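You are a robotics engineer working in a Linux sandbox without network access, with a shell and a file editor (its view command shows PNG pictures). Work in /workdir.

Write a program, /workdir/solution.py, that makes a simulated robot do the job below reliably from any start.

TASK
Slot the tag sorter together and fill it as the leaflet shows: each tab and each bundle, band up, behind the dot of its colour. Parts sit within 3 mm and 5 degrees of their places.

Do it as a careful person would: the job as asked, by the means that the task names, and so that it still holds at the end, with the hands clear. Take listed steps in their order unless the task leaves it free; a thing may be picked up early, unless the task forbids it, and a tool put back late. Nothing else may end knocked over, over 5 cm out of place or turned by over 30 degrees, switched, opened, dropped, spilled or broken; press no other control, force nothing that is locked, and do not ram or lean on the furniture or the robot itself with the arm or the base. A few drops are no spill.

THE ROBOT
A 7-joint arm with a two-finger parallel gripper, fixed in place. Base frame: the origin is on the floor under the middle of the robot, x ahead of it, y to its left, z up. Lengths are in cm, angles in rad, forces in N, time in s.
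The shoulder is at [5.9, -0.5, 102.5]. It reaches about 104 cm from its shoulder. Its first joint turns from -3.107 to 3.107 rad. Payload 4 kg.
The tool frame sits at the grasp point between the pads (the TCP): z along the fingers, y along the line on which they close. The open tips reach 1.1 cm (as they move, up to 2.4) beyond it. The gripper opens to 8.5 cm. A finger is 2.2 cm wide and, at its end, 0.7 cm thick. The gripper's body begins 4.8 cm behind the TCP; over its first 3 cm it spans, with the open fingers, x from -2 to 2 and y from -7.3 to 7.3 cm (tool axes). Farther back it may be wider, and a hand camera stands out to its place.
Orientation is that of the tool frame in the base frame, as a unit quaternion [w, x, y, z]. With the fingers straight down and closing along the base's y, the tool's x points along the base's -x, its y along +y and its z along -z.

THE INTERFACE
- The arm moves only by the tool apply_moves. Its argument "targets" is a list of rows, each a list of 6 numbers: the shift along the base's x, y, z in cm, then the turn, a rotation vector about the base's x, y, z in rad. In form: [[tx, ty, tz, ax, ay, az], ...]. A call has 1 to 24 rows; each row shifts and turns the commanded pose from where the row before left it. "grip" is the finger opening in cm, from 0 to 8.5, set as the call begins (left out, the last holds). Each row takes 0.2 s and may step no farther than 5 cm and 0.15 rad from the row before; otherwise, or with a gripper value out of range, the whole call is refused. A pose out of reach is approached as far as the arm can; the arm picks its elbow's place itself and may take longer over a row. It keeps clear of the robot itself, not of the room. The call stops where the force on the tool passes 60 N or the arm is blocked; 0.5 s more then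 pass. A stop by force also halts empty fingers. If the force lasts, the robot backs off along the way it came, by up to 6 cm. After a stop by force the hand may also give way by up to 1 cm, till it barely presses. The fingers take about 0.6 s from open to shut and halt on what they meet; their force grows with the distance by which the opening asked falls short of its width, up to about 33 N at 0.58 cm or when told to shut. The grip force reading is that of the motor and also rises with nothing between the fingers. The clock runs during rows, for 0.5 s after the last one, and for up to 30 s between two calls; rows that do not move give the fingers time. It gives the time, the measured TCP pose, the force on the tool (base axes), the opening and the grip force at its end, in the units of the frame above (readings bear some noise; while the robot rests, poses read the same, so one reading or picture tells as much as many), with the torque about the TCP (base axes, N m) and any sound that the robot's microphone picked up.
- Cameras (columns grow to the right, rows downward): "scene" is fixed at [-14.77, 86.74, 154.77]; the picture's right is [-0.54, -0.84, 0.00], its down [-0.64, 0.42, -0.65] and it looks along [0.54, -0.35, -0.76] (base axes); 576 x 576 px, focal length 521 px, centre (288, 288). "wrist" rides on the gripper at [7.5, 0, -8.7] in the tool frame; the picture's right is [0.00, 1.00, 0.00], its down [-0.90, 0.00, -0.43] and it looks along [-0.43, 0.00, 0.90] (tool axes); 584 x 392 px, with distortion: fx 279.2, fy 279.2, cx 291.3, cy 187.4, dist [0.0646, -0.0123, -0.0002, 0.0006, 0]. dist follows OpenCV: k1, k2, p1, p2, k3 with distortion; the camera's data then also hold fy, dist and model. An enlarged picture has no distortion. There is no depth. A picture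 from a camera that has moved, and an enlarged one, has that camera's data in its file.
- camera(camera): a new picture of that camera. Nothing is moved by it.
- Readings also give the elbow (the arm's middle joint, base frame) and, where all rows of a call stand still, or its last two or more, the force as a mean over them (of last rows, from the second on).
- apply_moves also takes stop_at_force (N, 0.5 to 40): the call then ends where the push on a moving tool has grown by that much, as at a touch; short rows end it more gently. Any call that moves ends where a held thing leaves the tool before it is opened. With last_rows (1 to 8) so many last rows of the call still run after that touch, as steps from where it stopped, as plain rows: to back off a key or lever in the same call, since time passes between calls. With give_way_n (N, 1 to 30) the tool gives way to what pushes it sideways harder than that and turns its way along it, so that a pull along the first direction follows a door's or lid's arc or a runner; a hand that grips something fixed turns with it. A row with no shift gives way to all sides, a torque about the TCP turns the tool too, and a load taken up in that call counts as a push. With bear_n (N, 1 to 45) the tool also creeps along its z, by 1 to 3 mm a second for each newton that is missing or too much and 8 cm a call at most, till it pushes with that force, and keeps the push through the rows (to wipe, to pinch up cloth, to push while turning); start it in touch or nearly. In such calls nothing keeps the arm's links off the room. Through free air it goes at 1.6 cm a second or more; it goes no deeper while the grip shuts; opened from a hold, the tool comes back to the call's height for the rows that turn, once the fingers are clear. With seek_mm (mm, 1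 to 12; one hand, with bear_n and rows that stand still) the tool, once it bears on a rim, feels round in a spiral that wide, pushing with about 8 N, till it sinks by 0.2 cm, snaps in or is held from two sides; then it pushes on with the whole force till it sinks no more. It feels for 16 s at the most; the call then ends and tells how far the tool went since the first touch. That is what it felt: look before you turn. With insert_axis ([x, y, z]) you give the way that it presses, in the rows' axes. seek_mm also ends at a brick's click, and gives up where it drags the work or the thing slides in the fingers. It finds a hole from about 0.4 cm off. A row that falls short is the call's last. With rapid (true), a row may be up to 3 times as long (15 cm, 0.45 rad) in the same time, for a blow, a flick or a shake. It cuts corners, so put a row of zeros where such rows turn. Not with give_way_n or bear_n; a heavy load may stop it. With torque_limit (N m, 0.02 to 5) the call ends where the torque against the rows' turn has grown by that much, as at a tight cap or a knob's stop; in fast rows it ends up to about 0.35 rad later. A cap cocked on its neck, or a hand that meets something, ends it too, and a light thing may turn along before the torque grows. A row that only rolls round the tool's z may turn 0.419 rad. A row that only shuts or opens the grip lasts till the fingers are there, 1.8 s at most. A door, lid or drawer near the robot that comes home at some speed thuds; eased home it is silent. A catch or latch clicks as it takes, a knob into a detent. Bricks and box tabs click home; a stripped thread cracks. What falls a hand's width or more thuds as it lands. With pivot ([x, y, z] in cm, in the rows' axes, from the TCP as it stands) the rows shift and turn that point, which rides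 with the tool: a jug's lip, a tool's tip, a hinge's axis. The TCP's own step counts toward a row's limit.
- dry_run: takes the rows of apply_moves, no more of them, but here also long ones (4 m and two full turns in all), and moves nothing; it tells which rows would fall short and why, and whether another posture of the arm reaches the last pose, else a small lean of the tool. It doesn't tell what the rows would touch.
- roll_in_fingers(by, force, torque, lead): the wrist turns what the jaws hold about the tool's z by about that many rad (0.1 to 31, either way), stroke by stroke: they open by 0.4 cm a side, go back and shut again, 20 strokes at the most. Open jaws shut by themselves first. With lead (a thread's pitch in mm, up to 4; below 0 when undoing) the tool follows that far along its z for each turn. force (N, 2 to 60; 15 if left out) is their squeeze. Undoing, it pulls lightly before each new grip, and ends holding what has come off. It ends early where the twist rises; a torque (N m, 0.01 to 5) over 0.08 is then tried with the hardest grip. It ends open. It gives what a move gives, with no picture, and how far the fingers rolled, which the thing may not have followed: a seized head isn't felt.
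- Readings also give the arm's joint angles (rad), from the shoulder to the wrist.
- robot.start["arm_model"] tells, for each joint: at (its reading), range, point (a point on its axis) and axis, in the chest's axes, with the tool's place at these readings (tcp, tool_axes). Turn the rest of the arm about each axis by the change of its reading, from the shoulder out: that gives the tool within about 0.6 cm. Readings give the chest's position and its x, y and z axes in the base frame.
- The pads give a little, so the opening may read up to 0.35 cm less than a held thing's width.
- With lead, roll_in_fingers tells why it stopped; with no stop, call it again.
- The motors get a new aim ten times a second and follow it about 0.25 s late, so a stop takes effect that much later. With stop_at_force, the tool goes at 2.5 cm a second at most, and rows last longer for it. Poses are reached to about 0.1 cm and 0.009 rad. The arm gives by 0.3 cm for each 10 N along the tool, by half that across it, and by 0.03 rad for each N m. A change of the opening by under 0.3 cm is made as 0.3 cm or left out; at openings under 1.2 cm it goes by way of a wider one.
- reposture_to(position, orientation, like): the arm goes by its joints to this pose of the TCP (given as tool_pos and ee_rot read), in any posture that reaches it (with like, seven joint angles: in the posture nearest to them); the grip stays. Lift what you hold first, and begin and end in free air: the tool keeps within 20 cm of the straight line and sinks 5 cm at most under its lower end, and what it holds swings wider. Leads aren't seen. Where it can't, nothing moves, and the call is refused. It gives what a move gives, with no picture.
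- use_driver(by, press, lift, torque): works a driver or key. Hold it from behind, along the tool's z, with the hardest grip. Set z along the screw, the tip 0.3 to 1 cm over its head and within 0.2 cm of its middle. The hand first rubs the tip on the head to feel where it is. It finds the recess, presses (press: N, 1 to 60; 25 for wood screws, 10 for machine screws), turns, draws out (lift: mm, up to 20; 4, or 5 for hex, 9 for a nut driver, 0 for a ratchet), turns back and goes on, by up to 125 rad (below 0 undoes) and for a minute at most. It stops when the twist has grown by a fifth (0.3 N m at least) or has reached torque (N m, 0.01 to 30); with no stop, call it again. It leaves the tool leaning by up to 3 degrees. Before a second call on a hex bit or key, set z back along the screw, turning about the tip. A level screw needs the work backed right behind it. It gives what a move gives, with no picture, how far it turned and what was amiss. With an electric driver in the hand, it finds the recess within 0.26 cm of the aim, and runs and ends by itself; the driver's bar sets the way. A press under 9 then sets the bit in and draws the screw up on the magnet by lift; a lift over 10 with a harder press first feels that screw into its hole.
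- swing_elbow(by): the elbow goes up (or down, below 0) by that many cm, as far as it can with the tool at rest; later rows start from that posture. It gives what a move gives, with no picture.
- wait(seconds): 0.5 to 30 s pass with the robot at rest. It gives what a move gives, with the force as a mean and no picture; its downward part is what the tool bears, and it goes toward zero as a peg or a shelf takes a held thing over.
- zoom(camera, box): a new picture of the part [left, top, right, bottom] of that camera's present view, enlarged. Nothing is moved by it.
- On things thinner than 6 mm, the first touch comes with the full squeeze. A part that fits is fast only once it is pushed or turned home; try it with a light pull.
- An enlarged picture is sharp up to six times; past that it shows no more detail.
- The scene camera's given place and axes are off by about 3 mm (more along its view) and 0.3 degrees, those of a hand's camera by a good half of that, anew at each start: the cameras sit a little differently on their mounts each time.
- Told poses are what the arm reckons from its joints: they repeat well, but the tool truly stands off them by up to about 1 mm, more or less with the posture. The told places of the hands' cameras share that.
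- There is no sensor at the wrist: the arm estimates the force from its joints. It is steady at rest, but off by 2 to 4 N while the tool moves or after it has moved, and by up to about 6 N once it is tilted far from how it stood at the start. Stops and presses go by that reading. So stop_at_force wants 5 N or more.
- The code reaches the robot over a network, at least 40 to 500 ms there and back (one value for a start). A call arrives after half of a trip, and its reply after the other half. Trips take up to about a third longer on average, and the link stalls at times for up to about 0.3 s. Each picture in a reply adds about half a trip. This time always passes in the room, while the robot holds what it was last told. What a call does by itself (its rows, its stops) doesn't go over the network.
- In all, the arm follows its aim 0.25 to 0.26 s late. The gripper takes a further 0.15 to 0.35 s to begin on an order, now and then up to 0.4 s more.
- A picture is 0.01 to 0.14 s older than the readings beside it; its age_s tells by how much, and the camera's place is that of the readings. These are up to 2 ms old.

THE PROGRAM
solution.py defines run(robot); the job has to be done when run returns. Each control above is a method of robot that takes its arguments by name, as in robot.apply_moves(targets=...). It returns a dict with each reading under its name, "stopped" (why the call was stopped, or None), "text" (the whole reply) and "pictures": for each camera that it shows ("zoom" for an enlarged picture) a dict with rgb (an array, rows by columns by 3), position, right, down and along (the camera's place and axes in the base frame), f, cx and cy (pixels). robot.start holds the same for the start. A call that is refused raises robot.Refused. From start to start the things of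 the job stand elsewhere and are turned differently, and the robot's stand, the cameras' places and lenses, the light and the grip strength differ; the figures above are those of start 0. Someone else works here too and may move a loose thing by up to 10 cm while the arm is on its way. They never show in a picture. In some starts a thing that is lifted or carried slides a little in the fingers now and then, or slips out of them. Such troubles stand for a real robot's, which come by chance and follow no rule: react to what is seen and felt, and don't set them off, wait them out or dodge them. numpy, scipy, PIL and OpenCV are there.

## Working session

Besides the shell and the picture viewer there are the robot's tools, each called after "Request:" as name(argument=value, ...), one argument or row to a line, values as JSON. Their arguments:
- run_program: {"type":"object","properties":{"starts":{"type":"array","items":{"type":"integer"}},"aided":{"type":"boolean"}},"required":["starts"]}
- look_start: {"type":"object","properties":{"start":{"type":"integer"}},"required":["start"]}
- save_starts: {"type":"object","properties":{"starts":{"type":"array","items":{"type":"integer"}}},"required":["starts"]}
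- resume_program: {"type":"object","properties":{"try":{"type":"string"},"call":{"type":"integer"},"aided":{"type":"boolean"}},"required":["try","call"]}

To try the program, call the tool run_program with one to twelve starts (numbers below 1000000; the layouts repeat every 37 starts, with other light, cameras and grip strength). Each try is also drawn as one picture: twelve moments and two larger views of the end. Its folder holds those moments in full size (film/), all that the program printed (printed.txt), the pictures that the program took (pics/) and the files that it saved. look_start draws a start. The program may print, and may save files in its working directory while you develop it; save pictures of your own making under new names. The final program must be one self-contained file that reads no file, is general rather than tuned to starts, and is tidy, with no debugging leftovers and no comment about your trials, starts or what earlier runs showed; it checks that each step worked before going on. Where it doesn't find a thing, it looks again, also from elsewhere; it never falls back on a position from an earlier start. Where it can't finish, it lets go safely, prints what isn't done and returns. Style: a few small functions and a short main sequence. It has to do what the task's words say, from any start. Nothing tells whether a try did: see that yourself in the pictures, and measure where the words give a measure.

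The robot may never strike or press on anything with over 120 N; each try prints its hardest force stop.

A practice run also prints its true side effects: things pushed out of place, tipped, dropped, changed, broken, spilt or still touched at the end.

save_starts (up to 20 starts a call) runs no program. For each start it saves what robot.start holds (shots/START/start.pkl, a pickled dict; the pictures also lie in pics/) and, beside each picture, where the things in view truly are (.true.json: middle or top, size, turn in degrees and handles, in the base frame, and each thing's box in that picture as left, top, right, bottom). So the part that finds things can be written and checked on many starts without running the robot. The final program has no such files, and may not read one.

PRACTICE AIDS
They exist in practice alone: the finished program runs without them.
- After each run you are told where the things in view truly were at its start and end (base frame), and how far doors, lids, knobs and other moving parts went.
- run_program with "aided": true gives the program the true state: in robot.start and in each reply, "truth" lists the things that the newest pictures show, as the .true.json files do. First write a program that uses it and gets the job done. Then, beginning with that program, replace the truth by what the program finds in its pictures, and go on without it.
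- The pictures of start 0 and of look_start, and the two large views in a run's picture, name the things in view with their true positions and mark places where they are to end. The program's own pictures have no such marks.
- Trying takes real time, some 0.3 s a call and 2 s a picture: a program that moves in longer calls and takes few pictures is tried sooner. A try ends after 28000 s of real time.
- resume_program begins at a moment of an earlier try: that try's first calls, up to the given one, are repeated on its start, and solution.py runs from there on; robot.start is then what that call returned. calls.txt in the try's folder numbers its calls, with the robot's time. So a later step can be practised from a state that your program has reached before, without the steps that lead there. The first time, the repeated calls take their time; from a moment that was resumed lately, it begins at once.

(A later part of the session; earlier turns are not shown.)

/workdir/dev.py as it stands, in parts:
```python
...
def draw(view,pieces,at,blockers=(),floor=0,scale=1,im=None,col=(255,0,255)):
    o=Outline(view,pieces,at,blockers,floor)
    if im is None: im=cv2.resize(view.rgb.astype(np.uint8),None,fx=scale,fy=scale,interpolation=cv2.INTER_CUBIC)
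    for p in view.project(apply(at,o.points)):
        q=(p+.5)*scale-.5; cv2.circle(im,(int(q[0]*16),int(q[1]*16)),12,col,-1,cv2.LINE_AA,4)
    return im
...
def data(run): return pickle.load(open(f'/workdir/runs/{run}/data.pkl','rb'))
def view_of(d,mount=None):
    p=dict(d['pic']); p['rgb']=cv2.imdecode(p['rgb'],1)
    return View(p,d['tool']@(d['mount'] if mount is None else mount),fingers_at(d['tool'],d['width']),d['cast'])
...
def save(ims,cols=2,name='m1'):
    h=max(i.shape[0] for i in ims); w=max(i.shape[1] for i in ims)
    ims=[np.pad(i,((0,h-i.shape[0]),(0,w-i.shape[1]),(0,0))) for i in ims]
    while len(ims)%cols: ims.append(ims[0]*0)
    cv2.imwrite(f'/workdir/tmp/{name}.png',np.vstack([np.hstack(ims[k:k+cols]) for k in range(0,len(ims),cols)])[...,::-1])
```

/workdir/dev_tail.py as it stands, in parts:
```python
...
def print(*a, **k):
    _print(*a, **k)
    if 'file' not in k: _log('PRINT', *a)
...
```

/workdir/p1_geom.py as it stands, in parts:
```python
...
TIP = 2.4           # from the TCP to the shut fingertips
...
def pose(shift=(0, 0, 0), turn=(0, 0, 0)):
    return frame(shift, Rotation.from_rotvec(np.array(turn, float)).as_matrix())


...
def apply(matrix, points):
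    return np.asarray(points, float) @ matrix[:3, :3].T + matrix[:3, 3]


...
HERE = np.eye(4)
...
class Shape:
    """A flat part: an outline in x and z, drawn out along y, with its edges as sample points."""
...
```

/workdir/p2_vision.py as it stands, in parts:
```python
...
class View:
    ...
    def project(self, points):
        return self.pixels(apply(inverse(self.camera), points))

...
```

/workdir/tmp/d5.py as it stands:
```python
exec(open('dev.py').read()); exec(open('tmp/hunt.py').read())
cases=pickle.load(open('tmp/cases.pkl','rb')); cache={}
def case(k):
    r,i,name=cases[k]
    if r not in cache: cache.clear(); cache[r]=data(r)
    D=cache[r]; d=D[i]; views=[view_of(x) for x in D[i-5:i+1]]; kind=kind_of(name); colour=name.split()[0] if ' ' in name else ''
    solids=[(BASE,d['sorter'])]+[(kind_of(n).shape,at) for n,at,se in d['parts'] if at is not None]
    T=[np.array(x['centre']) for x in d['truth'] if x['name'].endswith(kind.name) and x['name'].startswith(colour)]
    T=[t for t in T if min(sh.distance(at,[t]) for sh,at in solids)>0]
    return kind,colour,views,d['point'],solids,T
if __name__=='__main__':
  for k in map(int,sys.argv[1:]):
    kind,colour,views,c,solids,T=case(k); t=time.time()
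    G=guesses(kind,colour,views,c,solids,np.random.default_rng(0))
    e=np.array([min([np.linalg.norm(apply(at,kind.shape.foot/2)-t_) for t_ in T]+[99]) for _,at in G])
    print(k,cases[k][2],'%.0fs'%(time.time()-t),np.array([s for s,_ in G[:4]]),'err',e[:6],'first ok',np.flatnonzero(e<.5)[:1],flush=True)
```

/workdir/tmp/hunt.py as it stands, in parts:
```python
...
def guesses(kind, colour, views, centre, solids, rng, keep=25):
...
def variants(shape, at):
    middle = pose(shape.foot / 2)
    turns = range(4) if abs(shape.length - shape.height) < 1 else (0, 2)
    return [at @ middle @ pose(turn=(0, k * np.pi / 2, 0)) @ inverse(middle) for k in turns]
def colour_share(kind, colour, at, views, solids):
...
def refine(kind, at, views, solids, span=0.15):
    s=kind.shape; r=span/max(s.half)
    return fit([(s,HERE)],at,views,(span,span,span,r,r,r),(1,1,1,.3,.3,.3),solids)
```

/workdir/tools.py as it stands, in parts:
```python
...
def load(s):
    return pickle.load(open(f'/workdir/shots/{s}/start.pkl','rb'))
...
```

```bash
cd /workdir; cat summ.py pv.py; ls runs | tail -30; python3 - <<'E'
import json
t=json.load(open('shots/0/pics/000_scene.true.json')) if __import__('os').path.exists('shots/0/pics/000_scene.true.json') else None
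print(type(t))
import glob;print(glob.glob('shots/0/*'),glob.glob('shots/0/pics/*'))
E
```

```text
import sys,re,glob
# python3 summ.py RUNNO : anomalies of each try
for d in sorted(glob.glob(f'/workdir/runs/{sys.argv[1]}*'),key=lambda s:int(re.sub(r'\D','',s.split('start')[-1]) or 0)):
    try: L=open(d+'/log.txt').read().split('\n')
    except Exception: print(d,'no log'); continue
    print('==',d.split('/')[-1],[l for l in L if l][-1].strip())
    cur='';n=0;seen=set()
    for l in L:
        s=re.sub(r'\s+',' ',l.strip())
        if 'INSTALL' in s: cur=s.split('INSTALL')[1].strip(); continue
        m=re.search(r' q (\d\.\d+)',s)
        bad=(m and float(m.group(1))<float(sys.argv[2] if len(sys.argv)>2 else .72)) or any(k in s for k in ('push False','NOT SEATED','REGAIN','PUT_BACK','left the','Traceback','Error')) or ('PRINT' in s and 'is built' not in s) or ('found' in s and 'NO ' in s)
        if 'see_hold' in s:
            v=[float(x) for x in re.search(r'\[(.*?)\]',s).group(1).split()]
            bad=bad or abs(v[2]-.5)>.35
        if 'found' in s and 'NO ' in s: s=s.split(' found')[0]+' missing '+' '.join(re.findall(r'NO (\w+ ?(?:tab|bundle)?)',s))
        if bad:
            n+=1
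            if n<=int(sys.argv[3] if len(sys.argv)>3 else 14): print('  ',cur,'|',s[:135])
    if n>14: print('   ... total',n)
# python3 pv.py RUN i j k ... : montage of the dev pictures
import sys,pickle,cv2,numpy as np
D=pickle.load(open(f'/workdir/runs/{sys.argv[1]}/data.pkl','rb'))
ims=[]
for i in map(int,sys.argv[2:]):
    im=cv2.imdecode(D[i]['pic']['rgb'],1)[...,::-1]; im=np.ascontiguousarray(cv2.resize(im,(640,int(640*im.shape[0]/im.shape[1])),interpolation=cv2.INTER_AREA))
    cv2.putText(im,f"{i} {D[i]['tag'][-30:]} t={D[i]['t']:.0f}",(4,16),0,.5,(0,255,255),1); ims.append(im)
h=max(i.shape[0] for i in ims); ims=[np.pad(i,((0,h-i.shape[0]),(0,0),(0,0))) for i in ims]
if len(ims)%2 and len(ims)>1: ims.append(ims[0]*0)
out=ims[0] if len(ims)==1 else np.vstack([np.hstack(ims[k:k+2]) for k in range(0,len(ims),2)])
cv2.imwrite('/workdir/tmp/m1.png',out)
009_start9
010_start2
010_start9
011_start2
011_start9
012_start0
012_start9
013_start0
014_start0
015_start10
015_start2
015_start8
015_start9
016_start1
016_start11
016_start12
016_start13
016_start15
016_start3
016_start4
016_start5
016_start6
016_start7
017_start17
017_start18
017_start19
017_start20
017_start21
017_start22
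018_start0
<class 'dict'>
['shots/0/start.pkl', 'shots/0/pics'] ['shots/0/pics/000_wrist.true.json', 'shots/0/pics/000_scene.png', 'shots/0/pics/000_wrist.json', 'shots/0/pics/000_scene.json', 'shots/0/pics/000_scene.true.json', 'shots/0/pics/000_wrist.png']
```

```bash
cd /workdir && nproc && cat > tmp/d7.py <<'E'
__name__='x'; exec(open('tmp/d5.py').read())
import multiprocessing as mp
def one(k):
    kind,colour,views,c,solids,T=case(k)
    G=guesses(kind,colour,views,c,solids,np.random.default_rng(0))
    R=sorted([refine(kind,at,views,solids) for _,at in G],key=lambda r:-r[1])
    R=[refine(kind,a,views,solids) for at,_ in R[:3] for a in variants(kind.shape,at)]
    at,q=max(R,key=lambda r:r[1]+0.5*colour_share(kind,colour,r[0],views,solids))
    mid=apply(at,kind.shape.foot/2)
    v=views[1]; im=draw(v,[(kind.shape,HERE)],at,solids,scale=2); top=v.project(at[:3,3])*2; cv2.circle(im,tuple(int(x) for x in top),4,(0,255,0),-1)
    x,y=np.int32(v.project(mid)*2); im=np.pad(im,((128,128),(128,128),(0,0)))[y:y+256,x:x+256].copy(); cv2.putText(im,str(k),(3,15),0,.6,(255,255,0),2)
    return at,q,im
R=[one(k) for k in range(len(cases))]
pickle.dump([r[0] for r in R],open('tmp/poses.pkl','wb'))
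save([r[2] for r in R],6)
E
time python3 tmp/d7.py
```

```text
2
real	5m51.466s
user	8m5.496s
sys	0m5.811s
```

View /workdir/tmp/m1.png

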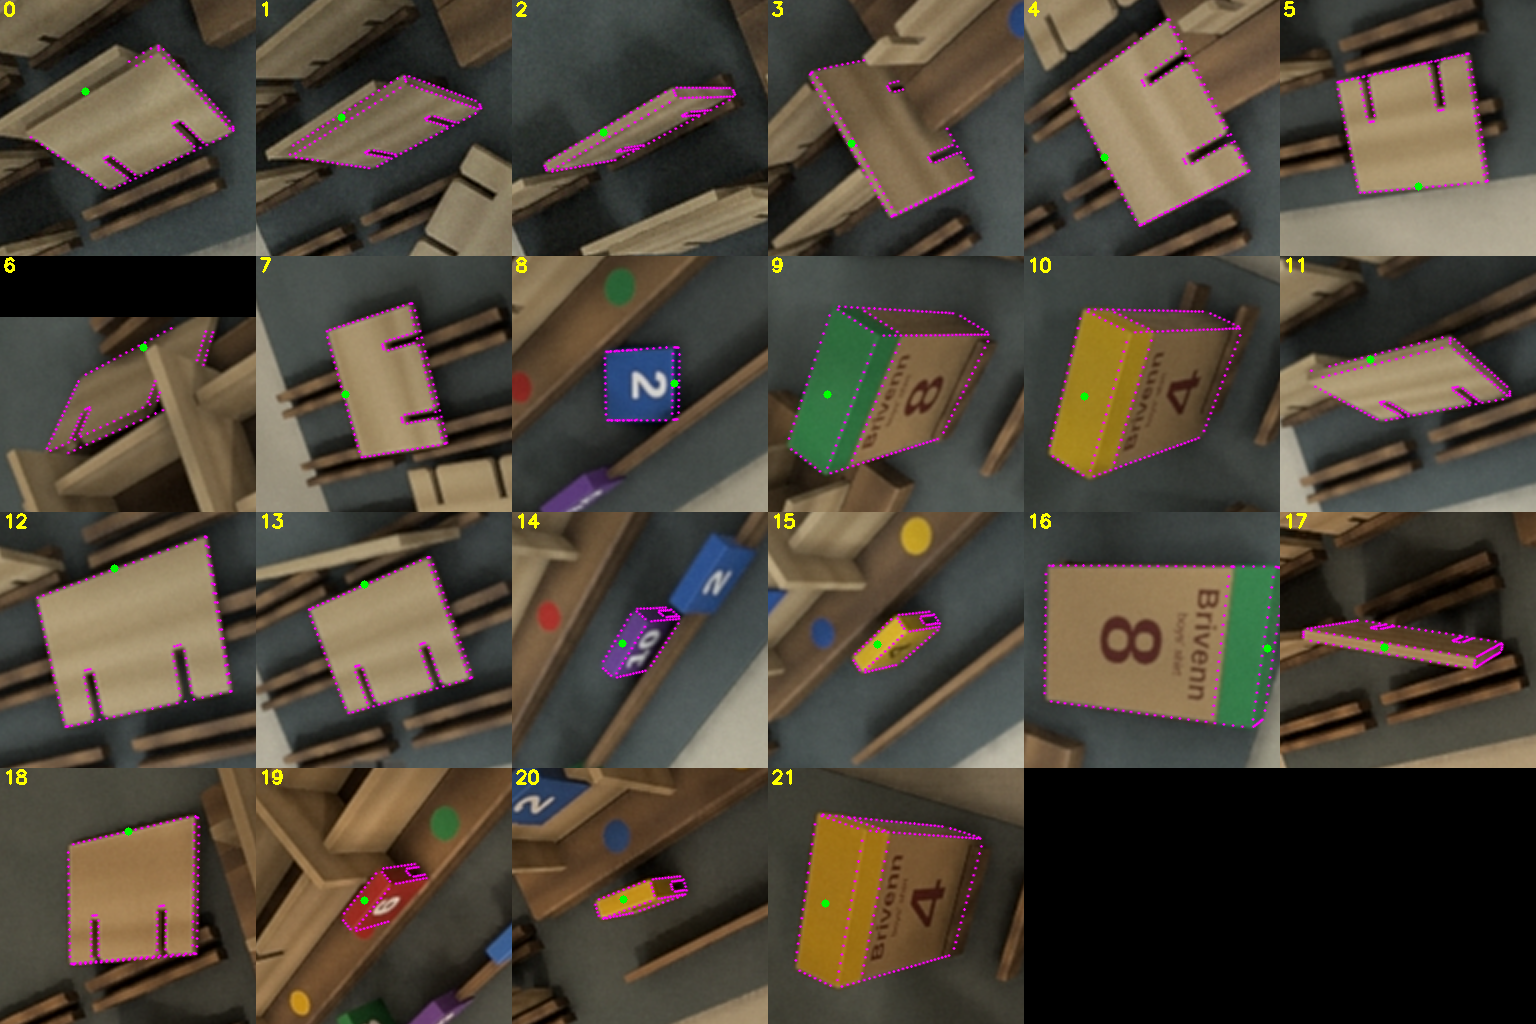

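```bash
cd /workdir && ls -la tmp/poses.pkl && python3 - <<'E'
import json
t=json.load(open('shots/0/pics/000_scene.true.json'))
for k,v in t.items():
    if isinstance(v,list):
        for x in v[:30]: print(str(x)[:200])
    else: print(k,str(v)[:200])
E
```

```text
-rw-r--r-- 1 agent agent 3642 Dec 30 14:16 tmp/poses.pkl
time_s 0.0
{'name': 'long wall', 'centre': [47.0, 52.0, 77.1], 'size': [36.0, 0.4, 5.0], 'yaw': -45.0, 'tilt': 0, 'foot_top_z': [74.6, 79.6], 'box': [242, 203, 287, 350]}
{'name': 'long wall', 'centre': [49.8, 54.8, 77.1], 'size': [36.0, 0.4, 5.0], 'yaw': -45.0, 'tilt': 0, 'foot_top_z': [74.6, 79.6], 'box': [220, 200, 270, 347]}
{'name': 'divider', 'centre': [17.1, 57.1, 77.4], 'size': [7.0, 0.4, 5.6], 'yaw': -45.0, 'tilt': 0, 'foot_top_z': [74.6, 80.2], 'box': [330, 366, 340, 419]}
{'name': 'divider', 'centre': [10.9, 63.3, 77.4], 'size': [7.0, 0.4, 5.6], 'yaw': -45.0, 'tilt': 0, 'foot_top_z': [74.6, 80.2], 'box': [321, 413, 332, 470]}
{'name': 'divider', 'centre': [20.2, 60.2, 77.4], 'size': [7.0, 0.4, 5.6], 'yaw': -45.0, 'tilt': 0, 'foot_top_z': [74.6, 80.2], 'box': [304, 361, 314, 414]}
{'name': 'divider', 'centre': [14.1, 66.4, 77.4], 'size': [7.0, 0.4, 5.6], 'yaw': -45.0, 'tilt': 0, 'foot_top_z': [74.6, 80.2], 'box': [293, 407, 304, 464]}
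{'name': 'divider', 'centre': [23.3, 63.4, 77.4], 'size': [7.0, 0.4, 5.6], 'yaw': -45.0, 'tilt': 0, 'foot_top_z': [74.6, 80.2], 'box': [277, 357, 288, 409]}
{'name': 'divider', 'centre': [17.2, 69.5, 77.4], 'size': [7.0, 0.4, 5.6], 'yaw': -45.0, 'tilt': 0, 'foot_top_z': [74.6, 80.2], 'box': [264, 402, 278, 459]}
{'name': 'blue size tab', 'centre': [39.2, 35.0, 76.6], 'size': [3.0, 0.8, 3.2], 'yaw': -45.0, 'tilt': 0, 'foot_top_z': [75.0, 78.2], 'box': [354, 251, 361, 272]}
{'name': 'blue tag bundle', 'centre': [62.5, 19.7, 79.1], 'size': [5.5, 2.0, 9.0], 'yaw': -45.0, 'tilt': 0, 'foot_top_z': [74.6, 83.6], 'box': [344, 145, 357, 191]}
{'name': 'yellow size tab', 'centre': [24.7, 47.3, 76.2], 'size': [3.0, 0.8, 3.2], 'yaw': -9.0, 'tilt': 0, 'foot_top_z': [74.6, 77.8], 'box': [347, 327, 360, 351]}
{'name': 'yellow tag bundle', 'centre': [66.5, 23.6, 79.1], 'size': [5.5, 2.0, 9.0], 'yaw': -45.0, 'tilt': 0, 'foot_top_z': [74.6, 83.6], 'box': [319, 142, 333, 188]}
{'name': 'red size tab', 'centre': [43.8, 30.4, 76.6], 'size': [3.0, 0.8, 3.2], 'yaw': -45.0, 'tilt': 0, 'foot_top_z': [75.0, 78.2], 'box': [358, 230, 365, 250]}
{'name': 'red tag bundle', 'centre': [58.5, 15.7, 79.1], 'size': [5.5, 2.0, 9.0], 'yaw': -45.0, 'tilt': 0, 'foot_top_z': [74.6, 83.6], 'box': [368, 148, 381, 171]}
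{'name': 'green size tab', 'centre': [30.0, 44.2, 76.6], 'size': [3.0, 0.8, 3.2], 'yaw': -45.0, 'tilt': 0, 'foot_top_z': [75.0, 78.2], 'box': [345, 299, 353, 321]}
{'name': 'green tag bundle', 'centre': [56.4, 25.7, 79.1], 'size': [5.5, 2.0, 9.0], 'yaw': -45.0, 'tilt': 0, 'foot_top_z': [74.6, 83.6], 'box': [336, 167, 352, 215]}
```

```bash
cd /workdir
cat > tmp/d8.py <<'E'
exec(open('dev.py').read())
D=data('016_start1')
S=D[-1]['sorter']
# orthophotos at a height above the mat from late pictures
def ortho(v,h,u0,u1,v0,v1,cell=0.04):
    x,y=np.meshgrid(np.arange(u0,u1,cell),np.arange(v1,v0,-cell))
    px=v.project(apply(S,np.dstack([x,y,np.full_like(x,h-1.8)])))
    im=cv2.remap(v.rgb,np.float32(px),None,cv2.INTER_CUBIC).clip(0,255).astype(np.uint8)
    for u in range(int(u0),int(u1)):
        if u%5==0: cv2.line(im,(int((u-u0)/cell),0),(int((u-u0)/cell),10),(255,255,0),1); cv2.putText(im,str(u),(int((u-u0)/cell)-8,24),0,.45,(255,255,0),1)
    for w in range(int(v0),int(v1)):
        if w%5==0: cv2.line(im,(0,int((v1-w)/cell)),(10,int((v1-w)/cell)),(255,255,0),1); cv2.putText(im,str(w),(12,int((v1-w)/cell)+4),0,.45,(255,255,0),1)
    return im
save([ortho(view_of(D[-2]),1.2,-40,40,-15,24,0.055),ortho(view_of(D[-3]),1.6,-40,40,-15,24,0.055)],1)
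E
python3 tmp/d8.py
```

```text
(no output)
```

View /workdir/tmp/m1.png

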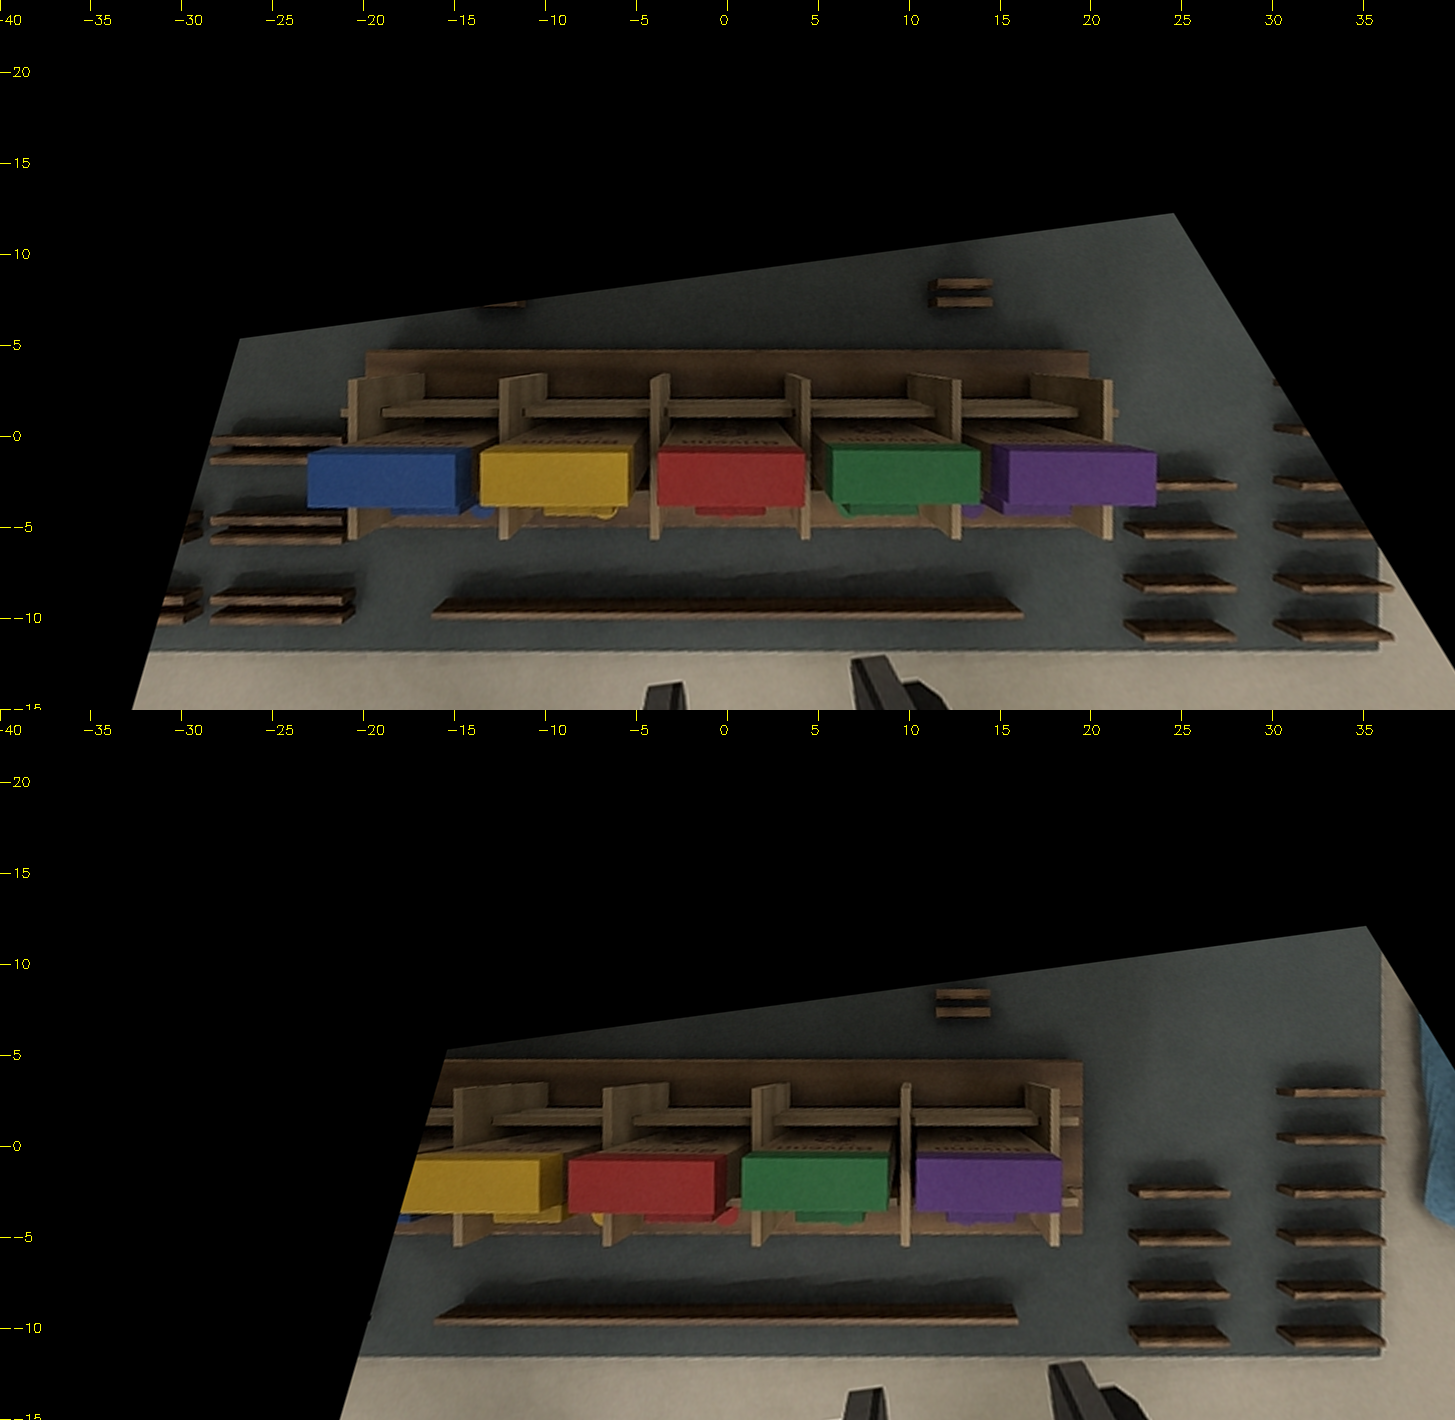

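```bash
cd /workdir && mkdir -p bak && cp p1_geom.py p2_vision.py p3_arm.py p4_job.py dev_tail.py dev_drop.py bak/
cat > tmp/d9.py <<'E'
exec(open('dev.py').read())
D=data('016_start1')
F=((Shape(2.2,0.75,3.8),0,0),(Shape(2.4,1.7,6),0.1,1.1),(Shape(3.6,3.1,4),0.1,3.4))
ims=[]
W={}
for i,d in enumerate(D):
    if abs(d['pic']['f']-D[0]['pic']['f'])<30: W[round(d['width'],1)]=i
print(W)
for w,i in list(W.items())[:6]:
    d=D[i]; v=view_of(d); im=np.clip((v.rgb/255)**.5*255,0,255).astype(np.uint8).copy(); t=d['tool']; tip=TIP-1.3*((w-1)/7.5)**2
    B=[(s,t@pose((0,side*(w/2+g+s.thickness/2),tip-b))) for s,g,b in F for side in (-1,1)]+[(Shape(4,14,4),t@pose((0,0,-4)))]
    for s,at in B: cv2.polylines(im,[cv2.convexHull(np.int32(v.project(apply(at,s.corners))))],True,(255,0,255))
    ims.append(im[im.shape[0]//3:])
save(ims,2)
E
python3 tmp/d9.py
```

```text
{2.2: 65, 0.4: 44, 2.0: 84, 0.8: 64, 3.4: 91}
```

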